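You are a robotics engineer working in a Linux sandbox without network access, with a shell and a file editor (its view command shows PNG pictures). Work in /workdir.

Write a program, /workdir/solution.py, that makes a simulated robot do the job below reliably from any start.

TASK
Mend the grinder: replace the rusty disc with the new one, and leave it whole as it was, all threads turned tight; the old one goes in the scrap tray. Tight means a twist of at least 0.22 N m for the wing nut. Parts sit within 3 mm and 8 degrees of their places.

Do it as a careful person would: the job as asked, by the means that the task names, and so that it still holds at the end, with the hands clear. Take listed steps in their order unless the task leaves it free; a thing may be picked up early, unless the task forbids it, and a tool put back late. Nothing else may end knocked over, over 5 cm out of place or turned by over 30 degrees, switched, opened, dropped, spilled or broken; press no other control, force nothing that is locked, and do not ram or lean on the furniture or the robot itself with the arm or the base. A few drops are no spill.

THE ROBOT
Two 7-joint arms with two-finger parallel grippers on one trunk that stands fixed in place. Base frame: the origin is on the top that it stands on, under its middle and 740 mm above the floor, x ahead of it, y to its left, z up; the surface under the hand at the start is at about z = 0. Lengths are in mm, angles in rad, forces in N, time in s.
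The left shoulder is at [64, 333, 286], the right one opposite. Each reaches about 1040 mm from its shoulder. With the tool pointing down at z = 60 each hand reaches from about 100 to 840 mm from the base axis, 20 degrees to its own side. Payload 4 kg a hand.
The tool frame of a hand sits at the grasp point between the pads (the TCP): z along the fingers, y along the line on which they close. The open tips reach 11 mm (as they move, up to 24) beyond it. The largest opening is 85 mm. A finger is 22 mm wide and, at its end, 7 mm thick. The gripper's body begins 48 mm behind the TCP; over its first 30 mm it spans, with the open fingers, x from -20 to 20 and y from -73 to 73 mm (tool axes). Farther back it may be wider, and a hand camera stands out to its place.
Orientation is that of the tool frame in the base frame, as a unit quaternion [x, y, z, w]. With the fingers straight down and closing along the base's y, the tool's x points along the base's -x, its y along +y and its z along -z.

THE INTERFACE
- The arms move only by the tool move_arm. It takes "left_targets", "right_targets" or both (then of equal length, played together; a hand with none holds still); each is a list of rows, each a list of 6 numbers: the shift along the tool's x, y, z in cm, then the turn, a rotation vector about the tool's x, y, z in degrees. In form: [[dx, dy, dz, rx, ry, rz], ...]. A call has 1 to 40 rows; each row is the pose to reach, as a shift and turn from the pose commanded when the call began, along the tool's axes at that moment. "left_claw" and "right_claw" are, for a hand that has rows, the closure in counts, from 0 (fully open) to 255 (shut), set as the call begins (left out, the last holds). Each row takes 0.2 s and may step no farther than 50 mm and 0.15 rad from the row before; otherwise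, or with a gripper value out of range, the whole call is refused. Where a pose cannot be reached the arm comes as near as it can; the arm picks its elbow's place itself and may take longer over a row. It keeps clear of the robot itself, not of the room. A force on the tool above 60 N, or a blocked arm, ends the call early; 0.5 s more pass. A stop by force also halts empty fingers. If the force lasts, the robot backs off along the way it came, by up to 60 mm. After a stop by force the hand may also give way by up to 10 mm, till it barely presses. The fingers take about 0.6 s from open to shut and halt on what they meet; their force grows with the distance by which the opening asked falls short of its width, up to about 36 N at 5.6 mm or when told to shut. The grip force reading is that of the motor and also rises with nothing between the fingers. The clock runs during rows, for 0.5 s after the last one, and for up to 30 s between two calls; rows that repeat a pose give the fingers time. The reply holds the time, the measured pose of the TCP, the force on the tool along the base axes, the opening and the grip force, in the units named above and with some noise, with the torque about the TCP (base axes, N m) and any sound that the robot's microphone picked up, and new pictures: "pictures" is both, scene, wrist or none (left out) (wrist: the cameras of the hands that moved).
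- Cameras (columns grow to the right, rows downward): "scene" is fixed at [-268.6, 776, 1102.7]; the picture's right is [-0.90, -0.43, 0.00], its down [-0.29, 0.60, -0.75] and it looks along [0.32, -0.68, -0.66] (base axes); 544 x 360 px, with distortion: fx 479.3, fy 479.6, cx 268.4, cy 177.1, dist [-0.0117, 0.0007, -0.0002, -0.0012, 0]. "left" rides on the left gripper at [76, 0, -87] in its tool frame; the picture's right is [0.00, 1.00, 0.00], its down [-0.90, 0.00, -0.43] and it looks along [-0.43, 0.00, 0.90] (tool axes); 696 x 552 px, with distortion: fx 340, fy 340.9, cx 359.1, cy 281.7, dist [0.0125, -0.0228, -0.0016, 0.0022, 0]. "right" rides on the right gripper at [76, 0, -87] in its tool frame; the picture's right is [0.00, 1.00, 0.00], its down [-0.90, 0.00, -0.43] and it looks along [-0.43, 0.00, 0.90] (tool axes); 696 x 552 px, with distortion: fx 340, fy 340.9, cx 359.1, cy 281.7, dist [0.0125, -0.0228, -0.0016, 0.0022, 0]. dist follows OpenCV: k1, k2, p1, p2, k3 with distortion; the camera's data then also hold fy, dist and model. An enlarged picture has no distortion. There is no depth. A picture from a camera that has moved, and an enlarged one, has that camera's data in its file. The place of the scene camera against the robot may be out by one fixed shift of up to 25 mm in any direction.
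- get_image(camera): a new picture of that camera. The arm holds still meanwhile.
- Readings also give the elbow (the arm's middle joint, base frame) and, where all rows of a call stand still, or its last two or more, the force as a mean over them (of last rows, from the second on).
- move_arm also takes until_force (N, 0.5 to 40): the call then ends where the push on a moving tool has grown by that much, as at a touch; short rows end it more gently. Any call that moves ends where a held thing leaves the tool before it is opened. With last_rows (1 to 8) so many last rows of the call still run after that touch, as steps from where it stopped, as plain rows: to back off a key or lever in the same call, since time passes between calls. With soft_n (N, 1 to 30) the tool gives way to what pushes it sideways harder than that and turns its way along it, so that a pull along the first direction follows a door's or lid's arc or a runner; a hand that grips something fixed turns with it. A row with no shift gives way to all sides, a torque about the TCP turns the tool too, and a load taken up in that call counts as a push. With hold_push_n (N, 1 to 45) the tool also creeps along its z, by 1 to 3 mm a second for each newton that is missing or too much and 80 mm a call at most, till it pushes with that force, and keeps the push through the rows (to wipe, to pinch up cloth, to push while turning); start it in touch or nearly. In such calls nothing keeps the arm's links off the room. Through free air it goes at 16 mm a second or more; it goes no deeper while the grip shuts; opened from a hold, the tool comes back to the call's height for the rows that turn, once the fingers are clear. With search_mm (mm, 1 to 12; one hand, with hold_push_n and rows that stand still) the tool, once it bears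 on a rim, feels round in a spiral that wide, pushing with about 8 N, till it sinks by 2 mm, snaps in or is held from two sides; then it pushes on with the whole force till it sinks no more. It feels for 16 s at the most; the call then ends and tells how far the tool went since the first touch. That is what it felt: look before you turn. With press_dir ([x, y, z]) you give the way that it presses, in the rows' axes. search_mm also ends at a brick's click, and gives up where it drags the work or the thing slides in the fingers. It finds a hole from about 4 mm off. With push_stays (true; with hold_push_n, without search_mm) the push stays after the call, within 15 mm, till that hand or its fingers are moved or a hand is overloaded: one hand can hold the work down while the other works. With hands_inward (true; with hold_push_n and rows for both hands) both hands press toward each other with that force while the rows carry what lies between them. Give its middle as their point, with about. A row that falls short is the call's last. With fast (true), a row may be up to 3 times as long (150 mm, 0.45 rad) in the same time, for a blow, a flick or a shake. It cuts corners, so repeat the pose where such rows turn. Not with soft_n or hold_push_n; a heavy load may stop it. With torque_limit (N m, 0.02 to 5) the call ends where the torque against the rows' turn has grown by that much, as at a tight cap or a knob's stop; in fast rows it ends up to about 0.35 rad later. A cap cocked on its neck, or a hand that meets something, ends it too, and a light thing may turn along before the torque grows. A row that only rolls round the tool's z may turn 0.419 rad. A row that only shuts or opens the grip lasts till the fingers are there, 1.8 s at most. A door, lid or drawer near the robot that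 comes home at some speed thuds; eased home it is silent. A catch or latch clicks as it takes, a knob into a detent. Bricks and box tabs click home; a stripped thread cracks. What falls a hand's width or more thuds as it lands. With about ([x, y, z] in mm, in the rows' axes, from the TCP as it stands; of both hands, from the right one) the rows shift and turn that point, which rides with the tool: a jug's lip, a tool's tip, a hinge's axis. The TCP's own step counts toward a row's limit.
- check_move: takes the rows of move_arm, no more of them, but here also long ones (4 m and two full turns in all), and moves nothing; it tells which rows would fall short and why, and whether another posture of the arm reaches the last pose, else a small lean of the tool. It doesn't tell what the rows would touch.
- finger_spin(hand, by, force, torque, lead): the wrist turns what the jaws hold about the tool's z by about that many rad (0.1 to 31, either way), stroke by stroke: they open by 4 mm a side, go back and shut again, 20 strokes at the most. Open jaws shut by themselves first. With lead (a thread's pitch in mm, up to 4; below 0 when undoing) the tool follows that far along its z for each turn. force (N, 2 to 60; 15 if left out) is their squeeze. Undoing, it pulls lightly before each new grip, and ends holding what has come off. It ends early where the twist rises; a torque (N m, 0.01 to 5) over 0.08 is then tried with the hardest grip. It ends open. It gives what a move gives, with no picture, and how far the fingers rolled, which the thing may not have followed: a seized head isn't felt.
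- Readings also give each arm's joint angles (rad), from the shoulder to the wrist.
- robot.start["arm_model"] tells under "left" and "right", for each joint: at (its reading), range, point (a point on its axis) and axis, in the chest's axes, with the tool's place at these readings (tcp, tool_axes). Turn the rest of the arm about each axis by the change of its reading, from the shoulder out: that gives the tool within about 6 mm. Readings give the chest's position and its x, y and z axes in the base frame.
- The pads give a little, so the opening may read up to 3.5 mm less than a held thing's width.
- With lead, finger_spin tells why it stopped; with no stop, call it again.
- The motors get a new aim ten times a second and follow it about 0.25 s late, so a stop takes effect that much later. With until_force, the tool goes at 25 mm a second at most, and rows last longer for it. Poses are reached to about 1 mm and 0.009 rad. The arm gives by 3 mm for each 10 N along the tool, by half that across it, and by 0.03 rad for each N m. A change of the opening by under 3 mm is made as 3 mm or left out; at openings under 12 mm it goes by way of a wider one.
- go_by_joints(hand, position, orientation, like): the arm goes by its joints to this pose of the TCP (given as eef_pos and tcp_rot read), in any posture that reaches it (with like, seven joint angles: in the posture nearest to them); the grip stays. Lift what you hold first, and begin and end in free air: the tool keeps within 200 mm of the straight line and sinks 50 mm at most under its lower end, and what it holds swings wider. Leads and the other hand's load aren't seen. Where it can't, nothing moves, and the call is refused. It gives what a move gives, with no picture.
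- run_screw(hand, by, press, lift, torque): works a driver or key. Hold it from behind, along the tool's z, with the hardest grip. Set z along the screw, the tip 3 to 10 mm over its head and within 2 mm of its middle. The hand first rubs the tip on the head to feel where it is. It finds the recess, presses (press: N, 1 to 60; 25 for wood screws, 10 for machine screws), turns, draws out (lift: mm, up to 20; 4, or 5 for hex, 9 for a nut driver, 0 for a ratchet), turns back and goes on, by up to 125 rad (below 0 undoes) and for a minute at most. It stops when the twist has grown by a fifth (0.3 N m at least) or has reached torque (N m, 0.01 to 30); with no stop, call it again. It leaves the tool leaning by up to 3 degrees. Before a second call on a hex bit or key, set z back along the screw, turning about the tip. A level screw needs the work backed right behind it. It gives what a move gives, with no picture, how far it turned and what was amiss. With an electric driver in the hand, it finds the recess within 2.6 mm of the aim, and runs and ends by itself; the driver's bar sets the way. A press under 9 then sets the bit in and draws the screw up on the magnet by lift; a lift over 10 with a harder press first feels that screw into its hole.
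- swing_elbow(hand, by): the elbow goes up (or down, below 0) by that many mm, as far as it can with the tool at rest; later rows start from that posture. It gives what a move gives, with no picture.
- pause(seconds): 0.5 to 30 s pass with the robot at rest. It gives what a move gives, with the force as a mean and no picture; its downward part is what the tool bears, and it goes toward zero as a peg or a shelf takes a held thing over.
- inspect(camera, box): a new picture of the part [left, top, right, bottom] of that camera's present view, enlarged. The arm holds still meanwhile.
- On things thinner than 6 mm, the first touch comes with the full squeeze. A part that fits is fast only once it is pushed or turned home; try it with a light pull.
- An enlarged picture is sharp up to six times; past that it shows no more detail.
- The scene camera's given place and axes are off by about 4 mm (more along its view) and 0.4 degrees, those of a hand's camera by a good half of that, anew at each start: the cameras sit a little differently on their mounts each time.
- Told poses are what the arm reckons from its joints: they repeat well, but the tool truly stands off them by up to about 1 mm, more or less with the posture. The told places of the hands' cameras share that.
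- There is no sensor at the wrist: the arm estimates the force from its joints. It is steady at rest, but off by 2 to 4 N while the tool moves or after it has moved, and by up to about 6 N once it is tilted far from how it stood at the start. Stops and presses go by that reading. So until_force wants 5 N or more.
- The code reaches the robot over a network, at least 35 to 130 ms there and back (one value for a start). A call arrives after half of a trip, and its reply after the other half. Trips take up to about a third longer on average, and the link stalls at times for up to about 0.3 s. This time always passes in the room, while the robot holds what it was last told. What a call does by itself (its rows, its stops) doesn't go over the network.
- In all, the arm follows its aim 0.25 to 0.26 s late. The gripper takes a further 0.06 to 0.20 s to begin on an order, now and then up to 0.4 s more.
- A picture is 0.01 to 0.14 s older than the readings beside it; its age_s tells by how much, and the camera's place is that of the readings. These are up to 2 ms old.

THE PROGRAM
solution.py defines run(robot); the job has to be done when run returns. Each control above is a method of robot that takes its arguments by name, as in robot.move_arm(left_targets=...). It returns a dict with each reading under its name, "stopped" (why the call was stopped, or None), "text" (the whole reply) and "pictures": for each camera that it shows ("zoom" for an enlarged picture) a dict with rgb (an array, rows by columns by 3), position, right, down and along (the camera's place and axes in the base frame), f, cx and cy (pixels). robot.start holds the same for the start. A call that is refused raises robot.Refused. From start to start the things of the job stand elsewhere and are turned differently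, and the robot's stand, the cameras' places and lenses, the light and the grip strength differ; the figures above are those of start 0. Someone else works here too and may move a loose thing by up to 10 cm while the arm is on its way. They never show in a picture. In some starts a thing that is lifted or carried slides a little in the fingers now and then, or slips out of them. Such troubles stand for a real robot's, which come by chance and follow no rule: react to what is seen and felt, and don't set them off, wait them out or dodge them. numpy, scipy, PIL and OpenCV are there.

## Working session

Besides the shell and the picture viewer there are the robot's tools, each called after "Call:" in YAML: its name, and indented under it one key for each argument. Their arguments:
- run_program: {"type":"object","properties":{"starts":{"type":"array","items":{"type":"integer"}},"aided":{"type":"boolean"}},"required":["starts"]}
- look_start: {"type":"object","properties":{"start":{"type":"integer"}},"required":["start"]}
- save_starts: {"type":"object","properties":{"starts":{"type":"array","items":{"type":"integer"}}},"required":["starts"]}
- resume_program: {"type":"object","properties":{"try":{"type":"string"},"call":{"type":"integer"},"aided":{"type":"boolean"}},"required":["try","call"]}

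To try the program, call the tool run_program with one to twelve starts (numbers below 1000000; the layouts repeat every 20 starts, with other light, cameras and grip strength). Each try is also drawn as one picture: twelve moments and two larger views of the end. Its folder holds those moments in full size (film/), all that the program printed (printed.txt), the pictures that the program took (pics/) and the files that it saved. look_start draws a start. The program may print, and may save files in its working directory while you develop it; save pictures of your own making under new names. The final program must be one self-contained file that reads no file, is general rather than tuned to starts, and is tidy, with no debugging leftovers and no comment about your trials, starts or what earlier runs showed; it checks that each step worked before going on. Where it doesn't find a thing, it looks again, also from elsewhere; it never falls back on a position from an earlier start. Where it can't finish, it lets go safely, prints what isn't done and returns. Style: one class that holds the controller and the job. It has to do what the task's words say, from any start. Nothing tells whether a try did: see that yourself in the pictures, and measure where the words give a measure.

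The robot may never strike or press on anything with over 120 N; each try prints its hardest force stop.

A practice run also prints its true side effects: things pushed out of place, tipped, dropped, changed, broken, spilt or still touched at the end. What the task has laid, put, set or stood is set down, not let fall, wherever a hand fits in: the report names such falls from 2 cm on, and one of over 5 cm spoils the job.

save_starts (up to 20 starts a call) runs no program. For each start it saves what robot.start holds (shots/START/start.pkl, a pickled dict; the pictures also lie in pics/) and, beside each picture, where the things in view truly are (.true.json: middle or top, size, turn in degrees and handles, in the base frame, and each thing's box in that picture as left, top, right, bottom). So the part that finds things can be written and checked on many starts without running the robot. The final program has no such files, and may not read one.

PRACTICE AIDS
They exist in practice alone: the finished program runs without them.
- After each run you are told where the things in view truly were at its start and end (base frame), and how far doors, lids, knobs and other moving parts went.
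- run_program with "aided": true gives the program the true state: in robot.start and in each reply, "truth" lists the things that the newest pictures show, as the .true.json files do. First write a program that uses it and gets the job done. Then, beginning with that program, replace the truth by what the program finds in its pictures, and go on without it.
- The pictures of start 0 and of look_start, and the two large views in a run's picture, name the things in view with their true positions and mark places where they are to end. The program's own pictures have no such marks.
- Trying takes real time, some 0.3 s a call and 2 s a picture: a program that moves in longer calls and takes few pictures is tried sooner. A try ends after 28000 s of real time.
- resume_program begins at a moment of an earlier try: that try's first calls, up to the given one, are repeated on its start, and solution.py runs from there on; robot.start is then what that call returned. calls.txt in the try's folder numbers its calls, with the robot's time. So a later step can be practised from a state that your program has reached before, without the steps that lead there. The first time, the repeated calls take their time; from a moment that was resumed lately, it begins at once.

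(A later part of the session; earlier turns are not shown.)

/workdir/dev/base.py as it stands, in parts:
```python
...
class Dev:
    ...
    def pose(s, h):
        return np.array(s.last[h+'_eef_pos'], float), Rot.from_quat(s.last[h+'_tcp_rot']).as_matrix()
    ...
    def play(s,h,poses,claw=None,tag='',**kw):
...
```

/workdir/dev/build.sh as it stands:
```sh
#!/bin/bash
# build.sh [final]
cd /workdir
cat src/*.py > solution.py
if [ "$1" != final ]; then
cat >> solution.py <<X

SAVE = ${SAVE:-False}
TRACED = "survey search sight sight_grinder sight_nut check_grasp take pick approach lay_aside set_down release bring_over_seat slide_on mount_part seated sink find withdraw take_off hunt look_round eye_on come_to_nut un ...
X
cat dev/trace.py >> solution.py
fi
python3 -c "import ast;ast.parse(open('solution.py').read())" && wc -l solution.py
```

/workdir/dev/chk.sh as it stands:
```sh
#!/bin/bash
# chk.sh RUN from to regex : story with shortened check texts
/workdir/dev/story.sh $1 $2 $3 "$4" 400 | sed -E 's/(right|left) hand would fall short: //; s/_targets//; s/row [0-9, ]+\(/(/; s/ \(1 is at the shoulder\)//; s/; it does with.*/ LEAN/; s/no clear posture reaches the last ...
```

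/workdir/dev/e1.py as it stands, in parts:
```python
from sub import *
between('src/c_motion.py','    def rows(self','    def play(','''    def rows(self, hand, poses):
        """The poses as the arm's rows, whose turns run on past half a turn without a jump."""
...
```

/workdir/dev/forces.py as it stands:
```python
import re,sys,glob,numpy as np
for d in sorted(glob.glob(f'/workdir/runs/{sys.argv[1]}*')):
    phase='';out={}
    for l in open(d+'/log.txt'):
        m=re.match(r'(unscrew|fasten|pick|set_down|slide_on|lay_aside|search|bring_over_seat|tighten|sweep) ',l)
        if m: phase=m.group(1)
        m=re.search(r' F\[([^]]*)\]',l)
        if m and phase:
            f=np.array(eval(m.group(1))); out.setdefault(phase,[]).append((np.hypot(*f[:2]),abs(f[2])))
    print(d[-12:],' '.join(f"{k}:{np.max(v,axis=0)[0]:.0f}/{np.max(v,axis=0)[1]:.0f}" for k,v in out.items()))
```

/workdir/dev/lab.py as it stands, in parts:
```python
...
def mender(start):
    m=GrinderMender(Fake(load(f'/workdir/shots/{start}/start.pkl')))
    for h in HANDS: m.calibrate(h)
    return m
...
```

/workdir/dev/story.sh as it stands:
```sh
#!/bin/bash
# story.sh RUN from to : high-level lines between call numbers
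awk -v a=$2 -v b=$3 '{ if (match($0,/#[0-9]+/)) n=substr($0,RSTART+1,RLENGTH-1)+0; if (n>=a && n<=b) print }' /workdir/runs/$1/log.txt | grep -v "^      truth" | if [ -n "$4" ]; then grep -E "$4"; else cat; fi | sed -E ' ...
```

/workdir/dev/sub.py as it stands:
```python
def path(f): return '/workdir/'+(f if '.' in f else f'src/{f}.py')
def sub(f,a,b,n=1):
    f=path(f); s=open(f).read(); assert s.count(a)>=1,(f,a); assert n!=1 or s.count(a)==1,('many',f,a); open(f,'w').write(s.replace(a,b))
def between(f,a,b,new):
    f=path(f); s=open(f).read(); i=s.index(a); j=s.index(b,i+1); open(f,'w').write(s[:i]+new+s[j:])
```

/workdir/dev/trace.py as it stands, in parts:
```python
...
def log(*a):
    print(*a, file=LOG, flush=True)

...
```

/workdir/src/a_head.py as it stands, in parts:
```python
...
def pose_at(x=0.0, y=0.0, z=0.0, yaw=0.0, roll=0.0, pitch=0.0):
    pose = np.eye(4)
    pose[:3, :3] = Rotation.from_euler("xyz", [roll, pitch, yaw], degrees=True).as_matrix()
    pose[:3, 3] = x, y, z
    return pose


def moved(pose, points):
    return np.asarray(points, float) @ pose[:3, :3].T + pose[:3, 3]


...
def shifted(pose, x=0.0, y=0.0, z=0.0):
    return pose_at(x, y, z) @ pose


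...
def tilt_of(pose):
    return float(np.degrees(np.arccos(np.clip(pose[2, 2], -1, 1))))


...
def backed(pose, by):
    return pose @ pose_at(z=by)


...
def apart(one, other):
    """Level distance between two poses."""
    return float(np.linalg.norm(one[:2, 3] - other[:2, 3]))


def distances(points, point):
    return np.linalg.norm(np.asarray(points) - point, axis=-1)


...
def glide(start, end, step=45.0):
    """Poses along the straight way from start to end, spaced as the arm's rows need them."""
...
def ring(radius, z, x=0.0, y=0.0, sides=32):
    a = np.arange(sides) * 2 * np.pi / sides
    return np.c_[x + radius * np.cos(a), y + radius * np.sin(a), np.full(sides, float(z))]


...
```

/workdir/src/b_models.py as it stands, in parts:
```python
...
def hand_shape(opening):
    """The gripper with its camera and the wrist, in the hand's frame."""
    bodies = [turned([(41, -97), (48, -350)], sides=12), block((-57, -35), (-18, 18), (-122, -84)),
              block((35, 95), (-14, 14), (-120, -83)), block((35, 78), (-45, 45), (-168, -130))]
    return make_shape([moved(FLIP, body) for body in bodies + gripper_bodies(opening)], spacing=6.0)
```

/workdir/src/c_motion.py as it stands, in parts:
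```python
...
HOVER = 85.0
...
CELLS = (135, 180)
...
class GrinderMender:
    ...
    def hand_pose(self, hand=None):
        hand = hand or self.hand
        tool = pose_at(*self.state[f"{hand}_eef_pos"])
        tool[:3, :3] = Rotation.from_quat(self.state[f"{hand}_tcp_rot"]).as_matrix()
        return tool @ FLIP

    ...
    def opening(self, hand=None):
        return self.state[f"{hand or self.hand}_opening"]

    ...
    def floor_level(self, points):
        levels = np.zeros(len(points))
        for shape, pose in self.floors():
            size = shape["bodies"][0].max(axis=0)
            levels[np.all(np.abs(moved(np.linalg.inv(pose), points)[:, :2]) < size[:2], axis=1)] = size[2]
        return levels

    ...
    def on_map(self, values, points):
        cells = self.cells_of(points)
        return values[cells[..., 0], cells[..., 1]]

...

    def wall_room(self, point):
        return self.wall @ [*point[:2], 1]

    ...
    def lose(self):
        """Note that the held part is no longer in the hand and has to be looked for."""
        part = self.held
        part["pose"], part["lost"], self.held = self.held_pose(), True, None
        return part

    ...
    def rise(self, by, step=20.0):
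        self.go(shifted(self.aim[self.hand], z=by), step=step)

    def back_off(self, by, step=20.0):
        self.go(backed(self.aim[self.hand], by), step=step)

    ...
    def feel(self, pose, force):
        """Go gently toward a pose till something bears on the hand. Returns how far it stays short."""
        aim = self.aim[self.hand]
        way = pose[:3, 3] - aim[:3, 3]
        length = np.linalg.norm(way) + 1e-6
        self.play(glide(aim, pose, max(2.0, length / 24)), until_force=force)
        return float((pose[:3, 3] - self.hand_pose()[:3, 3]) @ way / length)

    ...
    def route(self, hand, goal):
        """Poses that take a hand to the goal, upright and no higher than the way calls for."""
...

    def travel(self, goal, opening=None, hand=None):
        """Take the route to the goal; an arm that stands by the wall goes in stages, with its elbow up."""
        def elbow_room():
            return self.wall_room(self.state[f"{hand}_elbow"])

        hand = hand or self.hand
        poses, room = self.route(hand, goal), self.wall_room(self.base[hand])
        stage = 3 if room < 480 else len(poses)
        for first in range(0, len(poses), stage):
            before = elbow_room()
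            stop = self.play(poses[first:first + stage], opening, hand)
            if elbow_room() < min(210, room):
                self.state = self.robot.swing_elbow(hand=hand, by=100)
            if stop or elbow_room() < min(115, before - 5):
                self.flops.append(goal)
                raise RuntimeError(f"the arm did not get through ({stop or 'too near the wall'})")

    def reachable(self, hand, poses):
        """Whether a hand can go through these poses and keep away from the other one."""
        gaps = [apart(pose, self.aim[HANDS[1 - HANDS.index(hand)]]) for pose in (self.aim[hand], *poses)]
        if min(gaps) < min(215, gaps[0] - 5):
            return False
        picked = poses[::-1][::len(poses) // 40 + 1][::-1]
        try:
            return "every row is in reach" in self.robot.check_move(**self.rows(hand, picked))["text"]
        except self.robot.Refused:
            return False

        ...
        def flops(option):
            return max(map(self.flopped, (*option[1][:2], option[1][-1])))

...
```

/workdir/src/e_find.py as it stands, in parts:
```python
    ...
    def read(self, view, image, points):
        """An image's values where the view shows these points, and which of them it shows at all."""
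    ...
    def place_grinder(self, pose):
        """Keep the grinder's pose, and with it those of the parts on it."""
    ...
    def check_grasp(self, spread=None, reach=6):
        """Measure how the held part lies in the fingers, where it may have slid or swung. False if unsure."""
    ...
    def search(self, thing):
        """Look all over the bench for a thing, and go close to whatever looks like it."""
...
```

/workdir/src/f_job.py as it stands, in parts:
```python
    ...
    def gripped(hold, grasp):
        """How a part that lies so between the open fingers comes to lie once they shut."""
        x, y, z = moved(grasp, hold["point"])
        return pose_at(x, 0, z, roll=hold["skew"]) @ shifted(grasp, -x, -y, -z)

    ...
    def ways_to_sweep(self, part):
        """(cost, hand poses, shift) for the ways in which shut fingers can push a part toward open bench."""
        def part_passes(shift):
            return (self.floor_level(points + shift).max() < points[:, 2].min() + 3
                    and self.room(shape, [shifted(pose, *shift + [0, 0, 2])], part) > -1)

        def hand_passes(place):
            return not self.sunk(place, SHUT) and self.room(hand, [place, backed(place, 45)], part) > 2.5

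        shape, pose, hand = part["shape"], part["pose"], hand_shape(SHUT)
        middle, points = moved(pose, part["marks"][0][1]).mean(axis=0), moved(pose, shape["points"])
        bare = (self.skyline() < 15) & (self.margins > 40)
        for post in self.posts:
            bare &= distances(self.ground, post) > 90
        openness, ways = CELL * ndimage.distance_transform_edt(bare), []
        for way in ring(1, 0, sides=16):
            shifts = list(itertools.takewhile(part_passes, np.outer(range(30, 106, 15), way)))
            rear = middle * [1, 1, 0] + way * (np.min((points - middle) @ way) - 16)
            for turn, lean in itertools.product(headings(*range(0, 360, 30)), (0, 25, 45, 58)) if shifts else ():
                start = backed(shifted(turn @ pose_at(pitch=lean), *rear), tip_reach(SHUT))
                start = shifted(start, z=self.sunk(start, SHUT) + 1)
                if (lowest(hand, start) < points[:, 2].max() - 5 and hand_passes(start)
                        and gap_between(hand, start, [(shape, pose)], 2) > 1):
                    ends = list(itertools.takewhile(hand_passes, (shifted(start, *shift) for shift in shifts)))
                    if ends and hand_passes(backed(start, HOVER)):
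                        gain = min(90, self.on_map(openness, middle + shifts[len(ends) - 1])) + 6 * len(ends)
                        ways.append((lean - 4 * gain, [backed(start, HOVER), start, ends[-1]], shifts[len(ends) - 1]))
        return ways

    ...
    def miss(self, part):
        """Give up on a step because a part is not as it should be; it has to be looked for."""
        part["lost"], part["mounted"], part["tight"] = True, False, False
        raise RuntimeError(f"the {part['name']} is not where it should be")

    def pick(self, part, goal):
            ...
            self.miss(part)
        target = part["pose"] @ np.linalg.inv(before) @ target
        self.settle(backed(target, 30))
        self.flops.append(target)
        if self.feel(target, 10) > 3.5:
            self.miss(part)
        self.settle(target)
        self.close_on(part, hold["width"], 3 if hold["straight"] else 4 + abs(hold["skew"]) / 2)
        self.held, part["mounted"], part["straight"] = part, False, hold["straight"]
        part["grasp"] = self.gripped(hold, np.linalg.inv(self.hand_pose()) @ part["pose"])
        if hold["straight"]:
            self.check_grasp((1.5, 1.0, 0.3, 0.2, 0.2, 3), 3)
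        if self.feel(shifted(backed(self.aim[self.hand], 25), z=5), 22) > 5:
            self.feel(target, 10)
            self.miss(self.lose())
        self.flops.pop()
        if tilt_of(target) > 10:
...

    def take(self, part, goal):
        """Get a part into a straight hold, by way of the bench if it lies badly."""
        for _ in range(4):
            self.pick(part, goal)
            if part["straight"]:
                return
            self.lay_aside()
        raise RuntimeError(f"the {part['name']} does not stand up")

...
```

```bash
cd /workdir && dev/chk.sh 024_start76 293 297 'check' 200; echo; dev/chk.sh 024_start76 349 356 '' 200 | grep -v support;  echo; dev/chk.sh 024_start76 395 402 'check' 200; echo; EL=1 dev/chk.sh 024_start76 480 523 '^ ?#[0-9]+ t|!!|set_down|lay_aside' 200
```

```text
 #294 check right 19 (row 19: joint 4 at its end; short by 31.0 mm and 0.0 rad; NOPOST LEAN
 #297 check left 27 (row 19: joint 4 at its end; short by 1.0 mm and 0.07 rad; NOPOST)

mount_part t712.6 #349 new disc
take t712.6 #349 new disc (260.0 -50.0 100.0 | r0.0 p0.0 y-89.9)
pick t712.6 #349 new disc (260.0 -50.0 100.0 | r0.0 p0.0 y-89.9)
approach t712.6 #349 new disc (260.0 -50.0 100.0 | r0.0 p0.0 y-89.9)
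 #351 t720.2 r 26 c90 (214.2 -444.1 89.0 | r-53.9 p0.0 y147.5) o55.2 
 hold (251.5 -386.3 41.1 | r-53.9 p0.0 y147.7) 8.5 False
sight t720.2 #351 new disc
 #353 spot new disc 0.43 (278.5 -343.7 28.1 | r179.9 p0.0 y0.3)
approach t720.2 #354 new disc (260.0 -50.0 100.0 | r0.0 p0.0 y-89.9)
 #355 check right 24 (row 24: joint 4 at its end; short by 63.0 mm and 0.0 rad; NOPOST LEAN
sweep t720.2 #355 new disc
 #356 check right 27 (row 27: joint 4 at its end; short by 66.0 mm and 0.0 rad; NOPOST LEAN

 #396 check right 18 (row 18: joint 4 at its end; short by 8.0 mm and 0.0 rad; NOPOST LEAN
 #397 check right 28 (row 17: the arm would meet the robot's body; short by 4.0 mm and 0.07 rad; NOPOST LEAN
 #398 check right 25 (row 21: joint 1, 6 at its end; short by 10.0 mm and 0.052 rad; OTHER)
 #401 check left 24 (row 16: joint 4 at its end; short by 2.0 mm and 0.07 rad; NOPOST)
 #402 check left 30 (row 19: the arm would meet the robot's body; short by 19.0 mm and 0.122 rad; NOPOST)

lay_aside t982.9 #483
!! lay_aside: the arm did not get through (out of reach)
!! take: the arm did not get through (out of reach)
!! mount_part: the arm did not get through (out of reach)
lay_aside t1010.3 #496
set_down t1024.2 #518 (400.0 240.0 26.8 | r29.7 p19.4 y103.6)
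```

```bash
cd /workdir && EL=1 dev/chk.sh 024_start76 480 523 '#[0-9]+ t[0-9]|!! lay|set_down|lay_aside|held at' 230
```

```text
 #480 t976.7 r 1  (219.3 -309.7 40.1 | r-54.0 p-0.0 y159.7) o54.9 el[-143, -663, 128] 
 #481 t978.1 r 1 c255 (219.6 -309.6 41.1 | r-54.7 p-0.1 y159.8) o12.7 el[-145, -661, 126] 
 #482 t981.7 r 15 uf22 (211.6 -327.3 60.1 | r-54.0 p0.3 y159.5) o8.8 el[-165, -669, 178] 
 #483 t982.9 r 3  (194.7 -372.7 96.0 | r-53.0 p0.3 y159.7) o8.1 el[-195, -657, 214] 
lay_aside t982.9 #483
 held at True (212.8 -324.0 63.1 | r149.3 p19.2 y6.6) grasp (0.1 -5.0 -61.3 | r91.6 p32.8 y179.4)
 #487 t988.6 l 11  (-13.2 200.7 481.2 | r0.2 p-0.0 y92.8) o14.0 el[-58, 483, 660] 
 #491 t994.0 l 22  (224.9 492.6 481.0 | r-0.2 p-0.2 y-142.7) o14.0 el[-36, 348, 695] 
 #493 t1001.5 r 32  (368.3 174.2 182.0 | r0.2 p0.3 y-80.0) o8.1 el[124, -16, 559] 
 #495 t1004.9 r 13  (295.0 161.7 123.5 | r30.1 p-0.3 y-80.0) o8.1 el[-37, -43, 578] right hand out of reach, approached as far as the arm can: (row 8: the arm would meet the robot's body; short by 0.0 mm and 0.14 rad)
!! lay_aside: the arm did not get through (out of reach)
 #496 t1010.3 r 24 uf22 (265.1 157.2 175.4 | r30.4 p-0.6 y-79.9) o8.1 el[-61, -78, 601] 
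lay_aside t1010.3 #496
 held at True (291.5 161.1 119.6 | r56.5 p31.0 y80.9) grasp (0.3 -5.2 -61.6 | r92.6 p35.4 y-179.0)
 #500 t1015.8 l 7  (101.1 474.7 481.4 | r-0.2 p-0.1 y-97.7) o14.0 el[-125, 300, 663] 
 #516 t1020.4 r 10  (364.1 206.1 189.9 | r0.4 p-0.6 y-45.6) o8.1 el[150, -20, 556] 
 #518 t1024.2 r 13  (313.1 156.5 110.4 | r57.0 p-1.0 y-45.6) o8.5 el[19, -27, 575] 
set_down t1024.2 #518 (400.0 240.0 26.8 | r29.7 p19.4 y103.6)
 held at True (348.9 189.3 69.9 | r27.5 p24.1 y98.2) grasp (0.9 -7.5 -62.8 | r93.9 p41.9 y-177.1)
 #520 t1029.8 r 24 uf14 (368.9 201.6 79.3 | r58.1 p3.5 y-40.7) o8.5 el[90, 8, 535] 
 #521 t1031.6 r 6 uf6 (369.5 201.2 67.9 | r58.1 p3.5 y-40.7) o8.5 el[91, 17, 523] 
 #522 t1032.8 r 1 c188 (369.6 201.5 68.4 | r58.1 p3.5 y-40.7) o22.4 el[91, 16, 524] 
 #523 t1033.9 r 2  (348.1 174.2 89.6 | r58.2 p3.5 y-40.7) o22.0 el[77, 0, 547] 
```

```bash
cd /workdir && python3 - <<'E'
import sys; sys.path.insert(0,'dev')
from sub import *
between('c_motion','    def travel(self','    def reachable(self','''    def travel(self, goal, opening=None, hand=None):
        """Take the route to the goal; by the wall or to a leaning pose in stages, with the elbow kept up."""
        def elbow_room():
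            elbow = self.state[f"{hand}_elbow"]
            return min(self.wall_room(elbow), elbow[2] - 100)

        hand = hand or self.hand
        poses, room = self.route(hand, goal), self.wall_room(self.base[hand])
        stage = 3 if room < 480 or tilt_of(goal) > 25 else len(poses)
        for first in range(0, len(poses), stage):
            before = elbow_room()
            stop = self.play(poses[first:first + stage], opening, hand)
            if elbow_room() < min(210, room):
                self.state = self.robot.swing_elbow(hand=hand, by=100)
            if stop or elbow_room() < min(115, before - 5):
                self.flops.append(goal)
                raise RuntimeError(f"the arm did not get through ({stop or 'no room for the elbow'})")

''')
sub('c_motion','''    def wall_room(self, point):''','''    def passes(self, part, pose):
        """Whether a part would be free of the floors and of all else at this pose."""
        points = moved(pose, part["shape"]["points"])
        return np.all(points[:, 2] + 1 > self.floor_level(points)) and self.room(part["shape"], [pose], part) > -1

    def wall_room(self, point):''')
sub('f_job','''            return (self.floor_level(points + shift).max() < points[:, 2].min() + 3
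                    and self.room(shape, [shifted(pose, *shift + [0, 0, 2])], part) > -1)
''','''            return self.passes(part, shifted(pose, *shift + [0, 0, 2]))
''')
sub('f_job','''                        gain = min(90, self.on_map(openness, middle + shifts[len(ends) - 1])) + 6 * len(ends)
                        ways.append((lean - 4 * gain, [backed(start, HOVER), start, ends[-1]], shifts[len(ends) - 1]))
''','''                        shift = shifts[len(ends) - 1]
                        gain = (min(90, self.on_map(openness, middle + shift)) + 6 * len(ends)
                                + 0.6 * min(350, distances(self.posts, (middle + shift)[:2]).min()))
                        ways.append((lean - 4 * gain, [backed(start, HOVER), start, ends[-1]], shift))
''')
between('f_job','        self.held, part["mounted"], part["straight"] = part, False, hold["straight"]','    def take(self','''        loose = not part["mounted"]
        self.held, part["mounted"], part["straight"] = part, False, hold["straight"]
        part["grasp"] = self.gripped(hold, np.linalg.inv(self.hand_pose()) @ part["pose"])
        if hold["straight"]:
            self.check_grasp((1.5, 1.0, 0.3, 0.2, 0.2, 3), 3)
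        if loose:
            self.draw_aside()
        low = self.aim[self.hand]
        if self.feel(shifted(backed(low, 25), z=5), 22) > 5:
            self.feel(low, 10)
            self.miss(self.lose())
        self.flops.pop()
        if tilt_of(target) > 10:
            self.back_off(HOVER - 25)

    def draw_aside(self):
        """Draw the held part out from under whatever would keep it from being lifted."""
        def lifts(start):
            return [backed(start, by) for by in (10, 20, 35, 55, HOVER)]

        def free(poses):
            return all(self.passes(part, pose @ part["grasp"]) for pose in poses)

        part, start, hand = self.held, shifted(self.hand_pose(), z=2), hand_shape(round(self.opening()))
        if not free(lifts(start)):
            ends = [shifted(start, *shift) for by in (15, 30, 50, 75) for shift in ring(by, 0, sides=16)]
            ways = [glide(start, end, 8) + lifts(end) for end in ends]
            ways = [way for way in ways if free(way) and self.room(hand, way) > 2]
            if ways:
                way = max(ways, key=lambda way: min(8, self.room(part["shape"], [
                    pose @ part["grasp"] for pose in way[-5:]])) - 0.1 * apart(start, way[-6]))
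                self.rise(2)
                self.feel(way[-6], 12)

''')
E
cat > dev/aside_test.py <<'E'
exec(open('/workdir/dev/lab.py').read())
m=mender(11); m.hand='right'
m.clutter=np.zeros(CELLS); m.margins=np.full(CELLS,200.)
m.place_grinder(pose_at(360,-134,0,-45)); m.tray['pose']=pose_at(127,-123,0,-26); m.new['pose']=pose_at(529,-207,0)
for n in m.nuts: n['mounted']=False; n['pose']=pose_at(600,100,0)
b=m.bridge; b['mounted']=False; b['pose']=pose_at(397.4,-39,-0.5,-45.5); m.held=b
hand=pose_at(372.2,-14.3,26.3,134.7); b['grasp']=np.linalg.inv(hand)@b['pose']
m.hand_pose=lambda h=None: hand; m.opening=lambda h=None: 23.9
m.rise=lambda by: print('rise'); m.feel=lambda p,f: print(p[:3,3]-hand[:3,3])
t=time.time(); m.draw_aside(); print(time.time()-t)
E
OMP_NUM_THREADS=1 python3 dev/aside_test.py
```

```text
rise
[15.  0.  2.]
4.2779014110565186
```

```bash
cd /workdir && python3 - <<'E'
import sys; sys.path.insert(0,'dev')
from sub import *
between('f_job','    def draw_aside(self):','    def take(self','''    def draw_aside(self):
        """Draw the held part out from under whatever would keep it from being lifted."""
        def way_up(end):
            return [backed(end, by) for by in (10, 20, 35, 55, HOVER)]

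        def free(poses):
            return all(self.passes(part, pose @ part["grasp"]) for pose in poses)

        def merit(end):
            return min(8, self.room(part["shape"], way_up(end) @ part["grasp"])) - 0.1 * apart(start, end)

        part, start, hand = self.held, shifted(self.hand_pose(), z=2), hand_shape(round(self.opening()))
        if free(way_up(start)):
            return
        ends = [shifted(start, *shift) for by in (15, 30, 50, 75) for shift in ring(by, 0, sides=16)]
        for end in sorted(ends, key=merit, reverse=True):
            poses = glide(start, end, 8) + way_up(end)
            if free(poses) and self.room(hand, poses) > 2:
                self.rise(2)
                self.feel(end, 12)
                return

''')
E
OMP_NUM_THREADS=1 python3 dev/aside_test.py; sed -i 's/ sweep"/ sweep draw_aside"/' dev/build.sh; dev/build.sh && cat dev/inject.py >> solution.py
```

```text
rise
[15.  0.  2.]
0.8477480411529541
2148 solution.py
```

Call:
run_program:
  starts: [79,81,82,84,85,87,90,92,93,95]
  aided: true

```text
start 79: the program ran to its end; ended at 989 s after 505 calls; force stops 0; side effects: none; picture: runs/025_start79/film.png
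truly, at the start (base frame, mm): new disc middle [403.0, -212.0, 14.0], turned 163.0 degrees; pressure bridge middle [290.0, -64.0, 153.0], turned -45.0 degrees; wing nut middle [239.0, -13.0, 152.0], turned -45.0 degrees; wing nut middle [341.0, -115.0, 152.0], turned -45.0 degrees; rusty disc middle [290.0, -64.0, 114.0], turned -45.0 degrees; scrap tray top [182.0, 95.0, 4.0], turned -127.0 degrees; leaflet middle [605.0, -61.0, 133.0], turned -40.0 degrees
truly, at the end (base frame, mm): new disc middle [289.0, -64.0, 114.0], turned -135.0 degrees; pressure bridge middle [290.0, -64.0, 153.0], turned -45.0 degrees; wing nut middle [239.0, -13.0, 152.0], turned -67.0 degrees; wing nut middle [341.0, -115.0, 152.0], turned 92.0 degrees; rusty disc middle [182.0, 94.0, 18.0], turned -16.0 degrees; scrap tray top [182.0, 95.0, 4.0], turned -127.0 degrees; scrap tray middle [182.0, 95.0, 20.0], turned -127.0 degrees; leaflet middle [605.0, -61.0, 133.0], turned -40.0 degrees
drop new disc [387, -200, 121] t 476.9
Trouble: the new disc slipped out of the fingers.
drop first wing nut [308, -224, 104] t 596.2
Trouble: the first wing nut slipped out of the fingers.
The grinder is mended.
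t 989.3 calls 505 real 971

start 81: the program ran to its end; ended at 866 s after 410 calls; force stops 0; side effects: none; picture: runs/025_start81/film.png
truly, at the start (base frame, mm): new disc middle [299.0, -436.0, 14.0], turned -5.0 degrees; pressure bridge middle [260.0, -200.0, 153.0], turned -90.0 degrees; wing nut middle [260.0, -128.0, 152.0], turned -90.0 degrees; wing nut middle [260.0, -272.0, 152.0], turned -90.0 degrees; rusty disc middle [260.0, -200.0, 114.0], turned -90.0 degrees; scrap tray top [181.0, 36.0, 4.0], turned -57.0 degrees; leaflet middle [527.0, -554.0, 133.0], turned -93.0 degrees; scrubbing brush middle [610.0, 103.0, 42.0], turned -84.0 degrees
truly, at the end (base frame, mm): new disc middle [260.0, -200.0, 114.0], turned 89.0 degrees; pressure bridge middle [260.0, -200.0, 153.0], turned -90.0 degrees; wing nut middle [260.0, -128.0, 152.0], turned -87.0 degrees; wing nut middle [260.0, -272.0, 152.0], turned -97.0 degrees; rusty disc middle [181.0, 36.0, 18.0], turned -78.0 degrees; scrap tray top [181.0, 36.0, 4.0], turned -57.0 degrees; scrap tray middle [181.0, 36.0, 20.0], turned -57.0 degrees
The grinder is mended.
t 866.3 calls 410 real 827

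start 82: the program ran to its end; ended at 1109 s after 578 calls; force stops 0; side effects: none; picture: runs/025_start82/film.png
truly, at the start (base frame, mm): new disc middle [307.0, -292.0, 14.0], turned 21.0 degrees; pressure bridge middle [219.0, -64.0, 153.0], turned -45.0 degrees; wing nut middle [168.0, -13.0, 152.0], turned -45.0 degrees; wing nut middle [270.0, -115.0, 152.0], turned -45.0 degrees; rusty disc middle [219.0, -64.0, 114.0], turned -45.0 degrees; scrap tray top [97.0, 132.0, 4.0], turned -33.0 degrees; leaflet middle [611.0, -164.0, 133.0], turned -64.0 degrees
truly, at the end (base frame, mm): new disc middle [219.0, -64.0, 114.0], turned 45.0 degrees; pressure bridge middle [219.0, -63.0, 153.0], turned -45.0 degrees; wing nut middle [168.0, -13.0, 152.0], turned 77.0 degrees; wing nut middle [270.0, -115.0, 152.0], turned -78.0 degrees; rusty disc middle [99.0, 132.0, 18.0], turned -94.0 degrees; scrap tray top [97.0, 132.0, 4.0], turned -33.0 degrees; scrap tray middle [97.0, 132.0, 20.0], turned -33.0 degrees; scrubbing brush middle [252.0, 398.0, 42.0], turned -39.0 degrees
drop rusty disc [203, -41, 166] t 454.0
Trouble: the rusty disc slipped out of the fingers.
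drop rusty disc [279, -397, 29] t 581.6
Trouble: the rusty disc slipped out of the fingers.
drop new disc [279, -248, 56] t 667.5
Trouble: the new disc slipped out of the fingers.
The grinder is mended.
t 1109.0 calls 578 real 1122

start 84: the program ran to its end; ended at 1174 s after 824 calls; force stops 0; side effects: none; picture: runs/025_start84/film.png
truly, at the start (base frame, mm): new disc middle [334.0, -234.0, 14.0], turned -76.0 degrees; pressure bridge middle [290.0, -64.0, 153.0], turned -45.0 degrees; wing nut middle [239.0, -13.0, 152.0], turned -45.0 degrees; wing nut middle [341.0, -115.0, 152.0], turned -45.0 degrees; rusty disc middle [290.0, -64.0, 114.0], turned -45.0 degrees; scrap tray top [143.0, 133.0, 4.0], turned -33.0 degrees; scrubbing brush middle [323.0, 398.0, 42.0], turned -39.0 degrees; scrap tray middle [143.0, 133.0, 20.0], turned -33.0 degrees
truly, at the end (base frame, mm): new disc middle [334.0, -234.0, 14.0], turned -76.0 degrees; pressure bridge middle [480.0, 41.0, 23.0], turned -94.0 degrees; wing nut middle [320.0, 64.0, 11.0], turned 56.0 degrees; wing nut middle [386.0, -126.0, 11.0], turned 58.0 degrees; rusty disc middle [340.0, 196.0, 14.0], turned 121.0 degrees; scrap tray top [128.0, 149.0, 4.0], turned -38.0 degrees; scrubbing brush middle [323.0, 398.0, 42.0], turned -39.0 degrees; scrap tray middle [128.0, 149.0, 20.0], turned -38.0 degrees; noodle bowl middle [106.0, 559.0, 43.0], turned -45.0 degrees
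drop first wing nut [387, -128, 166] t 201.2
Trouble: the first wing nut slipped out of the fingers.
drop second wing nut [319, 63, 124] t 423.8
Trouble: the second wing nut slipped out of the fingers.
Trouble: the rusty disc slipped out of the fingers.
drop rusty disc [192, 27, 164] t 586.9
Trouble: the rusty disc slipped out of the fingers.
Trouble: this hand does not reach the tray.
Trouble: the rusty disc is not where it should be.
Trouble: this hand does not reach the tray.
Trouble: this hand does not reach the tray.
Trouble: this hand does not reach the tray.
Trouble: this hand does not reach the tray.
Trouble: this hand does not reach the tray.
Trouble: this hand does not reach the tray.
Trouble: this hand does not reach the tray.
Trouble: this hand does not reach the tray.
Not done: scrap the rusty disc; fit the new disc; fit the bridge; tighten the first wing nut; tighten the second wing nut.
t 1174.0 calls 824 real 1261

start 85: the program ran to its end; ended at 1219 s after 645 calls; force stops 0; side effects: none; picture: runs/025_start85/film.png
truly, at the start (base frame, mm): new disc middle [352.0, -439.0, 14.0], turned -156.0 degrees; pressure bridge middle [360.0, -250.0, 153.0], turned -90.0 degrees; wing nut middle [360.0, -178.0, 152.0], turned -90.0 degrees; wing nut middle [360.0, -322.0, 152.0], turned -90.0 degrees; rusty disc middle [360.0, -250.0, 114.0], turned -90.0 degrees; scrap tray top [218.0, -100.0, 4.0], turned -117.0 degrees
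truly, at the end (base frame, mm): new disc middle [360.0, -250.0, 114.0], turned -88.0 degrees; pressure bridge middle [361.0, -249.0, 153.0], turned -90.0 degrees; wing nut middle [360.0, -178.0, 152.0], turned -113.0 degrees; wing nut middle [360.0, -322.0, 152.0], turned -120.0 degrees; rusty disc middle [210.0, -90.0, 18.0], turned 111.0 degrees; scrap tray top [209.0, -91.0, 4.0], turned -116.0 degrees; scrap tray middle [209.0, -91.0, 20.0], turned -116.0 degrees
drop bridge [265, -432, 114] t 416.5
Trouble: the bridge slipped out of the fingers.
drop rusty disc [278, -193, 135] t 470.9
Trouble: the rusty disc slipped out of the fingers.
Trouble: the bridge is not where it should be.
drop bridge [305, -394, 166] t 781.9
Trouble: the bridge slipped out of the fingers.
The grinder is mended.
t 1218.5 calls 645 real 1224

start 87: the program ran to its end; ended at 996 s after 590 calls; force stops 0; side effects: mill plate old is still touched; picture: runs/025_start87/film.png
truly, at the start (base frame, mm): new disc middle [260.0, -316.0, 14.0], turned 72.0 degrees; pressure bridge middle [219.0, -64.0, 153.0], turned -45.0 degrees; wing nut middle [168.0, -13.0, 152.0], turned -45.0 degrees; wing nut middle [270.0, -115.0, 152.0], turned -45.0 degrees; rusty disc middle [219.0, -64.0, 114.0], turned -45.0 degrees; scrap tray top [93.0, 125.0, 4.0], turned -42.0 degrees; leaflet middle [592.0, -97.0, 133.0], turned -33.0 degrees
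truly, at the end (base frame, mm): new disc middle [260.0, -316.0, 14.0], turned 72.0 degrees; pressure bridge middle [418.0, 240.0, 23.0], turned -35.0 degrees; wing nut middle [370.0, -209.0, 11.0], turned -109.0 degrees; rusty disc middle [84.0, -81.0, 21.0], turned 160.0 degrees; scrap tray top [62.0, 153.0, 4.0], turned -46.0 degrees; scrap tray middle [62.0, 153.0, 20.0], turned -46.0 degrees
drop first wing nut [369, -210, 89] t 196.1
Trouble: the first wing nut slipped out of the fingers.
drop second wing nut [283, 68, 115] t 419.5
Trouble: the second wing nut slipped out of the fingers.
drop bridge [247, -21, 166] t 493.8
Trouble: the bridge slipped out of the fingers.
drop rusty disc [157, 21, 165] t 605.9
Trouble: the rusty disc slipped out of the fingers.
Trouble: neither hand gets hold of the rusty disc where it lies.
Trouble: neither hand gets hold of the rusty disc where it lies.
Trouble: neither hand gets hold of the rusty disc where it lies.
Trouble: neither hand gets hold of the rusty disc where it lies.
Trouble: neither hand gets hold of the rusty disc where it lies.
Trouble: neither hand gets hold of the rusty disc where it lies.
Trouble: there is no free spot for the rusty disc.
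Trouble: there is no free spot for the rusty disc.
Trouble: there is no free spot for the rusty disc.
Trouble: there is no free spot for the rusty disc.
Trouble: there is no free spot for the rusty disc.
Trouble: there is no free spot for the rusty disc.
Trouble: there is no free spot for the rusty disc.
Trouble: there is no free spot for the rusty disc.
Not done: scrap the rusty disc; fit the new disc; fit the bridge; tighten the first wing nut; tighten the second wing nut.
t 995.5 calls 590 real 1087

start 90: the program ran to its end; ended at 1236 s after 3199 calls; force stops 0; side effects: none; picture: runs/025_start90/film.png
truly, at the start (base frame, mm): new disc middle [536.0, -207.0, 14.0], turned 148.0 degrees; pressure bridge middle [361.0, -134.0, 153.0], turned -45.0 degrees; wing nut middle [310.0, -83.0, 152.0], turned -45.0 degrees; wing nut middle [412.0, -185.0, 152.0], turned -45.0 degrees; rusty disc middle [361.0, -134.0, 114.0], turned -45.0 degrees; scrap tray top [194.0, 39.0, 4.0], turned -18.0 degrees; leaflet middle [738.0, -102.0, 133.0], turned -41.0 degrees
truly, at the end (base frame, mm): new disc middle [536.0, -207.0, 14.0], turned 148.0 degrees; pressure bridge middle [434.0, -315.0, 23.0], turned -54.0 degrees; wing nut middle [420.0, 41.0, 11.0], turned -132.0 degrees; wing nut middle [354.0, -312.0, 11.0], turned -5.0 degrees; rusty disc middle [257.0, -13.0, 14.0], turned 103.0 degrees; scrap tray top [154.0, 144.0, 4.0], turned -18.0 degrees; scrap tray middle [154.0, 144.0, 20.0], turned -18.0 degrees; scrubbing brush middle [393.0, 327.0, 42.0], turned -39.0 degrees; leaflet middle [738.0, -102.0, 133.0], turned -41.0 degrees
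drop bridge [454, -301, 134] t 411.4
Trouble: the bridge slipped out of the fingers.
drop rusty disc [299, -90, 166] t 463.2
Trouble: the rusty disc slipped out of the fingers.
Trouble: neither hand gets hold of the rusty disc where it lies.
Trouble: neither hand gets hold of the rusty disc where it lies.
Trouble: the rusty disc slipped out of the fingers.
Trouble: could not find the rusty disc.
Not done: scrap the rusty disc; fit the new disc; fit the bridge; tighten the first wing nut; tighten the second wing nut.
t 1235.9 calls 3199 real 1401

start 92: the program ran to its end; ended at 2309 s after 1224 calls; force stops 0; side effects: none; picture: runs/025_start92/film.png
truly, at the start (base frame, mm): new disc middle [458.0, -331.0, 14.0], turned -43.0 degrees; pressure bridge middle [361.0, -134.0, 153.0], turned -45.0 degrees; wing nut middle [310.0, -83.0, 152.0], turned -45.0 degrees; wing nut middle [412.0, -185.0, 152.0], turned -45.0 degrees; rusty disc middle [361.0, -134.0, 114.0], turned -45.0 degrees; scrap tray top [264.0, 89.0, 4.0], turned -55.0 degrees
truly, at the end (base frame, mm): new disc middle [361.0, -134.0, 114.0], turned 134.0 degrees; pressure bridge middle [360.0, -134.0, 153.0], turned -45.0 degrees; wing nut middle [310.0, -83.0, 152.0], turned 87.0 degrees; wing nut middle [412.0, -185.0, 152.0], turned 61.0 degrees; rusty disc middle [262.0, 90.0, 18.0], turned -26.0 degrees; scrap tray top [262.0, 91.0, 4.0], turned -56.0 degrees; scrap tray middle [262.0, 91.0, 20.0], turned -56.0 degrees
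drop second wing nut [308, -83, 191] t 398.6
Trouble: the second wing nut slipped out of the fingers.
drop rusty disc [287, -19, 165] t 500.9
Trouble: the rusty disc slipped out of the fingers.
Trouble: neither hand gets hold of the rusty disc where it lies.
Trouble: neither hand gets hold of the rusty disc where it lies.
drop new disc [341, -190, 145] t 845.1
Trouble: the new disc slipped out of the fingers.
drop new disc [354, -320, 57] t 934.7
Trouble: the new disc slipped out of the fingers.
Trouble: the arm did not get through (out of reach).
Trouble: the arm did not get through (out of reach).
Trouble: the first wing nut is not where it should be.
Trouble: the first wing nut slipped out of the fingers.
drop first wing nut [398, -302, 103] t 1451.3
Trouble: the first wing nut slipped out of the fingers.
Trouble: the first wing nut slipped out of the fingers.
Trouble: neither hand gets hold of the first wing nut where it lies.
Trouble: neither hand gets hold of the first wing nut where it lies.
Trouble: the first wing nut slipped out of the fingers.
The grinder is mended.
t 2309.1 calls 1224 real 2381

start 93: the program ran to its end; ended at 1228 s after 604 calls; force stops 0; side effects: none; picture: runs/025_start93/film.png
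truly, at the start (base frame, mm): new disc middle [359.0, -342.0, 14.0], turned 96.0 degrees; pressure bridge middle [361.0, -134.0, 153.0], turned -45.0 degrees; wing nut middle [310.0, -83.0, 152.0], turned -45.0 degrees; wing nut middle [412.0, -185.0, 152.0], turned -45.0 degrees; rusty disc middle [361.0, -134.0, 114.0], turned -45.0 degrees; scrap tray top [259.0, 115.0, 4.0], turned -51.0 degrees; scrap tray middle [259.0, 115.0, 20.0], turned -51.0 degrees; leaflet middle [712.0, -176.0, 133.0], turned -41.0 degrees
truly, at the end (base frame, mm): new disc middle [360.0, -134.0, 114.0], turned -45.0 degrees; pressure bridge middle [360.0, -134.0, 153.0], turned -45.0 degrees; wing nut middle [310.0, -83.0, 152.0], turned -85.0 degrees; wing nut middle [412.0, -185.0, 152.0], turned 81.0 degrees; rusty disc middle [233.0, 173.0, 18.0], turned -19.0 degrees; scrap tray top [234.0, 173.0, 4.0], turned -66.0 degrees; scrap tray middle [234.0, 173.0, 20.0], turned -66.0 degrees
drop first wing nut [480, -260, 84] t 204.8
Trouble: the first wing nut slipped out of the fingers.
drop second wing nut [233, -82, 157] t 416.0
Trouble: the second wing nut slipped out of the fingers.
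drop rusty disc [293, -17, 165] t 526.7
Trouble: the rusty disc slipped out of the fingers.
drop new disc [342, -234, 116] t 640.0
Trouble: the new disc slipped out of the fingers.
The grinder is mended.
t 1227.6 calls 604 real 1253

start 95: the program ran to its end; ended at 1554 s after 876 calls; force stops 0; side effects: none; picture: runs/025_start95/film.png
truly, at the start (base frame, mm): new disc middle [389.0, -201.0, 14.0], turned 115.0 degrees; pressure bridge middle [290.0, -64.0, 153.0], turned -45.0 degrees; wing nut middle [239.0, -13.0, 152.0], turned -45.0 degrees; wing nut middle [341.0, -115.0, 152.0], turned -45.0 degrees; rusty disc middle [290.0, -64.0, 114.0], turned -45.0 degrees; scrap tray top [118.0, 140.0, 4.0], turned -53.0 degrees; leaflet middle [660.0, -77.0, 133.0], turned -62.0 degrees
truly, at the end (base frame, mm): new disc middle [289.0, -64.0, 114.0], turned 45.0 degrees; pressure bridge middle [290.0, -63.0, 153.0], turned 135.0 degrees; wing nut middle [262.0, -11.0, 23.0], turned -140.0 degrees; wing nut middle [341.0, -115.0, 152.0], turned 108.0 degrees; rusty disc middle [97.0, 168.0, 18.0], turned -36.0 degrees; scrap tray top [90.0, 178.0, 4.0], turned -52.0 degrees; noodle bowl middle [106.0, 559.0, 43.0], turned -45.0 degrees
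Trouble: the second wing nut slipped out of the fingers.
Trouble: the new disc slipped out of the fingers.
drop new disc [254, -70, 166] t 602.2
Trouble: the new disc slipped out of the fingers.
drop bridge [317, -323, 45] t 759.1
Trouble: the bridge slipped out of the fingers.
drop second wing nut [284, 123, 70] t 1014.7
Trouble: the second wing nut slipped out of the fingers.
drop second wing nut [260, 0, 191] t 1070.1
Trouble: the second wing nut slipped out of the fingers.
Trouble: neither hand gets hold of the second wing nut where it lies.
Trouble: neither hand gets hold of the second wing nut where it lies.
Trouble: neither hand gets hold of the second wing nut where it lies.
Trouble: neither hand gets hold of the second wing nut where it lies.
Trouble: neither hand gets hold of the second wing nut where it lies.
Trouble: neither hand gets hold of the second wing nut where it lies.
Trouble: neither hand gets hold of the second wing nut where it lies.
Trouble: neither hand gets hold of the second wing nut where it lies.
Not done: tighten the second wing nut.
t 1553.9 calls 876 real 1761
```

```bash
cd /workdir; cat > dev/brief.sh <<'E'
#!/bin/bash
# brief.sh RUN nthINJECT keep-regex(truth names) lines
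f=/workdir/runs/$1/log.txt
n=$(grep -nE "INJECT|left the tool" $f | sed -n ${2}p | cut -d: -f1)
sed -n "$n,\$p" $f | grep -E "^(INJECT|sweep|draw_aside|approach|hunt|!! (pick|travel|lay_aside|search|scrap)|release)|hold \(|truth" | python3 -c "
import sys,re
last=None
for l in sys.stdin:
    l=l.strip()
    if l.startswith('truth'):
        l='   T '+'; '.join(re.sub(r'\.0','',x.strip()) for x in l[6:].split(';') if re.search(sys.argv[1],x))
        if l==last or len(l)<6: continue
        last=l
    elif l.startswith('approach'): l=' '.join(l.split()[:5])
    print(l[:170])
" "$3" | head -${4:-40}
E
chmod +x dev/brief.sh; python3 dev/forces.py 025; grep -c leant runs/025_*/log.txt | grep -v ":0"; dev/brief.sh 025_start84 5 'rusty|tray' 24; grep -m1 found runs/025_start84/log.txt
```

```text
/025_start79 unscrew:5/11 lay_aside:3/5 set_down:3/6 pick:3/7 bring_over_seat:3/8 search:2/2 slide_on:7/7 tighten:3/3
/025_start81 unscrew:9/9 lay_aside:2/5 set_down:3/4 pick:4/5 bring_over_seat:3/5 slide_on:8/10 tighten:4/1
/025_start82 unscrew:8/11 lay_aside:3/9 set_down:5/9 pick:5/10 search:2/4 bring_over_seat:4/8 slide_on:8/9 tighten:3/4
/025_start84 unscrew:7/10 lay_aside:2/7 search:3/2 pick:4/7 set_down:2/5
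/025_start85 unscrew:7/9 lay_aside:3/7 set_down:4/5 pick:5/7 search:3/2 bring_over_seat:3/6 slide_on:8/8 tighten:5/2
/025_start87 unscrew:7/7 lay_aside:6/9 search:4/4 pick:5/8 sweep:3/3
/025_start90 unscrew:6/10 lay_aside:4/5 set_down:3/3 pick:9/7 search:3/4 sweep:7/3
/025_start92 unscrew:5/8 lay_aside:4/5 set_down:4/6 search:2/2 pick:4/10 sweep:4/8 bring_over_seat:2/5 slide_on:6/8 tighten:3/3
/025_start93 unscrew:4/8 lay_aside:2/7 search:2/1 pick:3/6 set_down:2/4 bring_over_seat:3/5 slide_on:7/8 tighten:2/2
/025_start95 unscrew:7/11 lay_aside:3/7 set_down:2/7 search:5/4 pick:4/8 bring_over_seat:3/9 slide_on:5/10 tighten:2/2 sweep:5/4
   T rusty disc [339, 200, 14] y121 t0 [0, 28]; scrap tray [128, 149, 20] y-38 t0 [0, 40]
approach t979.4 #619 rusty disc
hold (339.4 198.8 40.6 | r-0.1 p0.1 y-118.8) 29.7 True
draw_aside t1002.9 #647
!! scrap: this hand does not reach the tray
release t1025.1 #667 (340.0 200.0 -0.5 | r0.0 p0.0 y28.1)
   T rusty disc [340, 200, 14] y118 t0 [0, 28]; scrap tray [128, 149, 20] y-38 t0 [0, 40]
approach t1028.8 #671 rusty disc
hold (340.3 199.1 40.5 | r-0.0 p0.1 y-122.1) 29.7 True
draw_aside t1049.7 #696
!! scrap: this hand does not reach the tray
release t1071.8 #716 (340.0 200.0 -0.5 | r0.0 p0.0 y31.9)
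   T rusty disc [339, 201, 14] y122 t0 [0, 28]; scrap tray [128, 149, 20] y-38 t0 [0, 40]
approach t1075.1 #720 rusty disc
hold (339.5 199.7 40.5 | r-0.0 p0.1 y-117.9) 29.7 True
draw_aside t1098.5 #748
!! scrap: this hand does not reach the tray
release t1120.4 #768 (340.0 200.0 -0.5 | r0.0 p0.0 y32.5)
   T rusty disc [340, 201, 14] y122 t0 [0, 28]; scrap tray [128, 149, 20] y-38 t0 [0, 40]
approach t1123.8 #772 rusty disc
hold (339.8 199.9 40.2 | r-0.0 p0.1 y-118.0) 29.7 True
draw_aside t1149.4 #803
!! scrap: this hand does not reach the tray
!! lay_aside: the rusty disc slipped out of the fingers
      found [('grinder', '(288.9 -63.5 0.0 | r0.0 p0.0 y-45.0)'), ('new disc', '(335.0 -234.9 -1.3 | r0.0 p0.0 y12.0)'), ('scrap tray', '(142.3 133.3 -0.0 | r0.2 p0.1 y147.2)')]
```

```bash
cd /workdir && dev/chk.sh 025_start84 720 752 '' 210 | grep -v support | cut -c1-210 | head -40; grep -E "truth" runs/025_start84/log.txt | grep -oE "scrap tray \[[^]]*\]" | uniq
```

```text
scrap t1075.1 #720 rusty disc
take t1075.1 #720 rusty disc (142.3 133.3 -0.0 | r0.2 p0.1 y147.2)
pick t1075.1 #720 rusty disc (142.3 133.3 -0.0 | r0.2 p0.1 y147.2)
approach t1075.1 #720 rusty disc (142.3 133.3 -0.0 | r0.2 p0.1 y147.2)
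 #722 check left 34 (row 16: joint 6 at its end; short by 38.0 mm and 0.017 rad; OTHER)
 #723 check left 34 (row 16: joint 6 at its end; short by 38.0 mm and 0.017 rad; OTHER)
 #724 check left 34 (row 16: joint 6 at its end; short by 38.0 mm and 0.017 rad; OTHER)
 #725 check left 34 (row 16: joint 6 at its end; short by 38.0 mm and 0.017 rad; OTHER)
 #726 check left 34 (row 16: joint 6 at its end; short by 38.0 mm and 0.017 rad; OTHER)
 #728 t1080.7 r 15  (173.4 -129.9 480.2 | r0.0 p0.0 y-127.7) o55.2 
 #731 t1082.6 r 4  (133.0 -198.7 479.8 | r-0.2 p-0.0 y-123.3) o55.2 
 #732 check left 13 (row 13: joint 4 at its end; short by 48.0 mm and 0.0 rad; NOPOST LEAN
 #733 check left 15 (row 15: joint 4 at its end; short by 48.0 mm and 0.0 rad; NOPOST LEAN
 #734 check left 23 (row 23: joint 4, 7 at its end; short by 38.0 mm and 0.0 rad; NOPOST LEAN
 #735 check left 18 (row 18: joint 4 at its end; short by 49.0 mm and 0.0 rad; NOPOST LEAN
 #736 check left 13 (row 13: joint 4 at its end; short by 49.0 mm and 0.0 rad; NOPOST LEAN
 #737 t1087.6 r 18 c90 (339.4 200.0 125.4 | r0.1 p-0.1 y-118.2) o55.2 
 hold (339.5 199.7 40.5 | r-0.0 p0.1 y-117.9) 29.7 True
sight t1087.6 #737 rusty disc
 #739 t1089.2 r 3  (339.1 199.3 69.9 | r0.2 p-0.1 y-118.2) o55.2 
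 #741 t1090.2 r 1  (340.3 200.2 69.6 | r0.1 p-0.1 y-118.3) o55.2 
 #742 t1091.0 r 1  (338.4 200.1 70.7 | r0.1 p-0.1 y-118.2) o55.2 
 #743 t1091.8 r 1  (340.0 200.2 69.3 | r0.1 p-0.1 y-118.3) o55.2 
 #744 t1092.6 r 1  (339.2 199.3 70.7 | r0.1 p-0.1 y-118.3) o55.2 
 #745 t1096.4 r 16 uf10 (339.5 199.9 39.7 | r0.1 p-0.1 y-118.3) o55.2 
 #746 t1097.2 r 1  (339.6 200.0 40.3 | r0.1 p-0.1 y-118.2) o55.2 
 #747 t1098.5 r 1 c255 (339.7 200.1 40.3 | r0.3 p-0.0 y-118.2) o30.0 
check_grasp t1098.5 #747  
 held at True (340.0 200.2 0.2 | r0.1 p-0.1 y33.1) grasp (-0.2 0.1 -40.1 | r0.3 p-0.0 y151.3)
draw_aside t1098.5 #748
 #749 t1102.2 r 15 uf22 (339.4 199.6 70.4 | r0.1 p-0.1 y-118.3) o30.0 
 #750 check left 34 (row 16: joint 6 at its end; short by 38.0 mm and 0.017 rad; OTHER)
 #751 check left 34 (row 16: joint 6 at its end; short by 38.0 mm and 0.017 rad; OTHER)
 #752 check left 34 (row 16: joint 6 at its end; short by 38.0 mm and 0.017 rad; OTHER)
scrap tray [143.0, 133.0, 20.0]
scrap tray [128.0, 149.0, 20.0]
```

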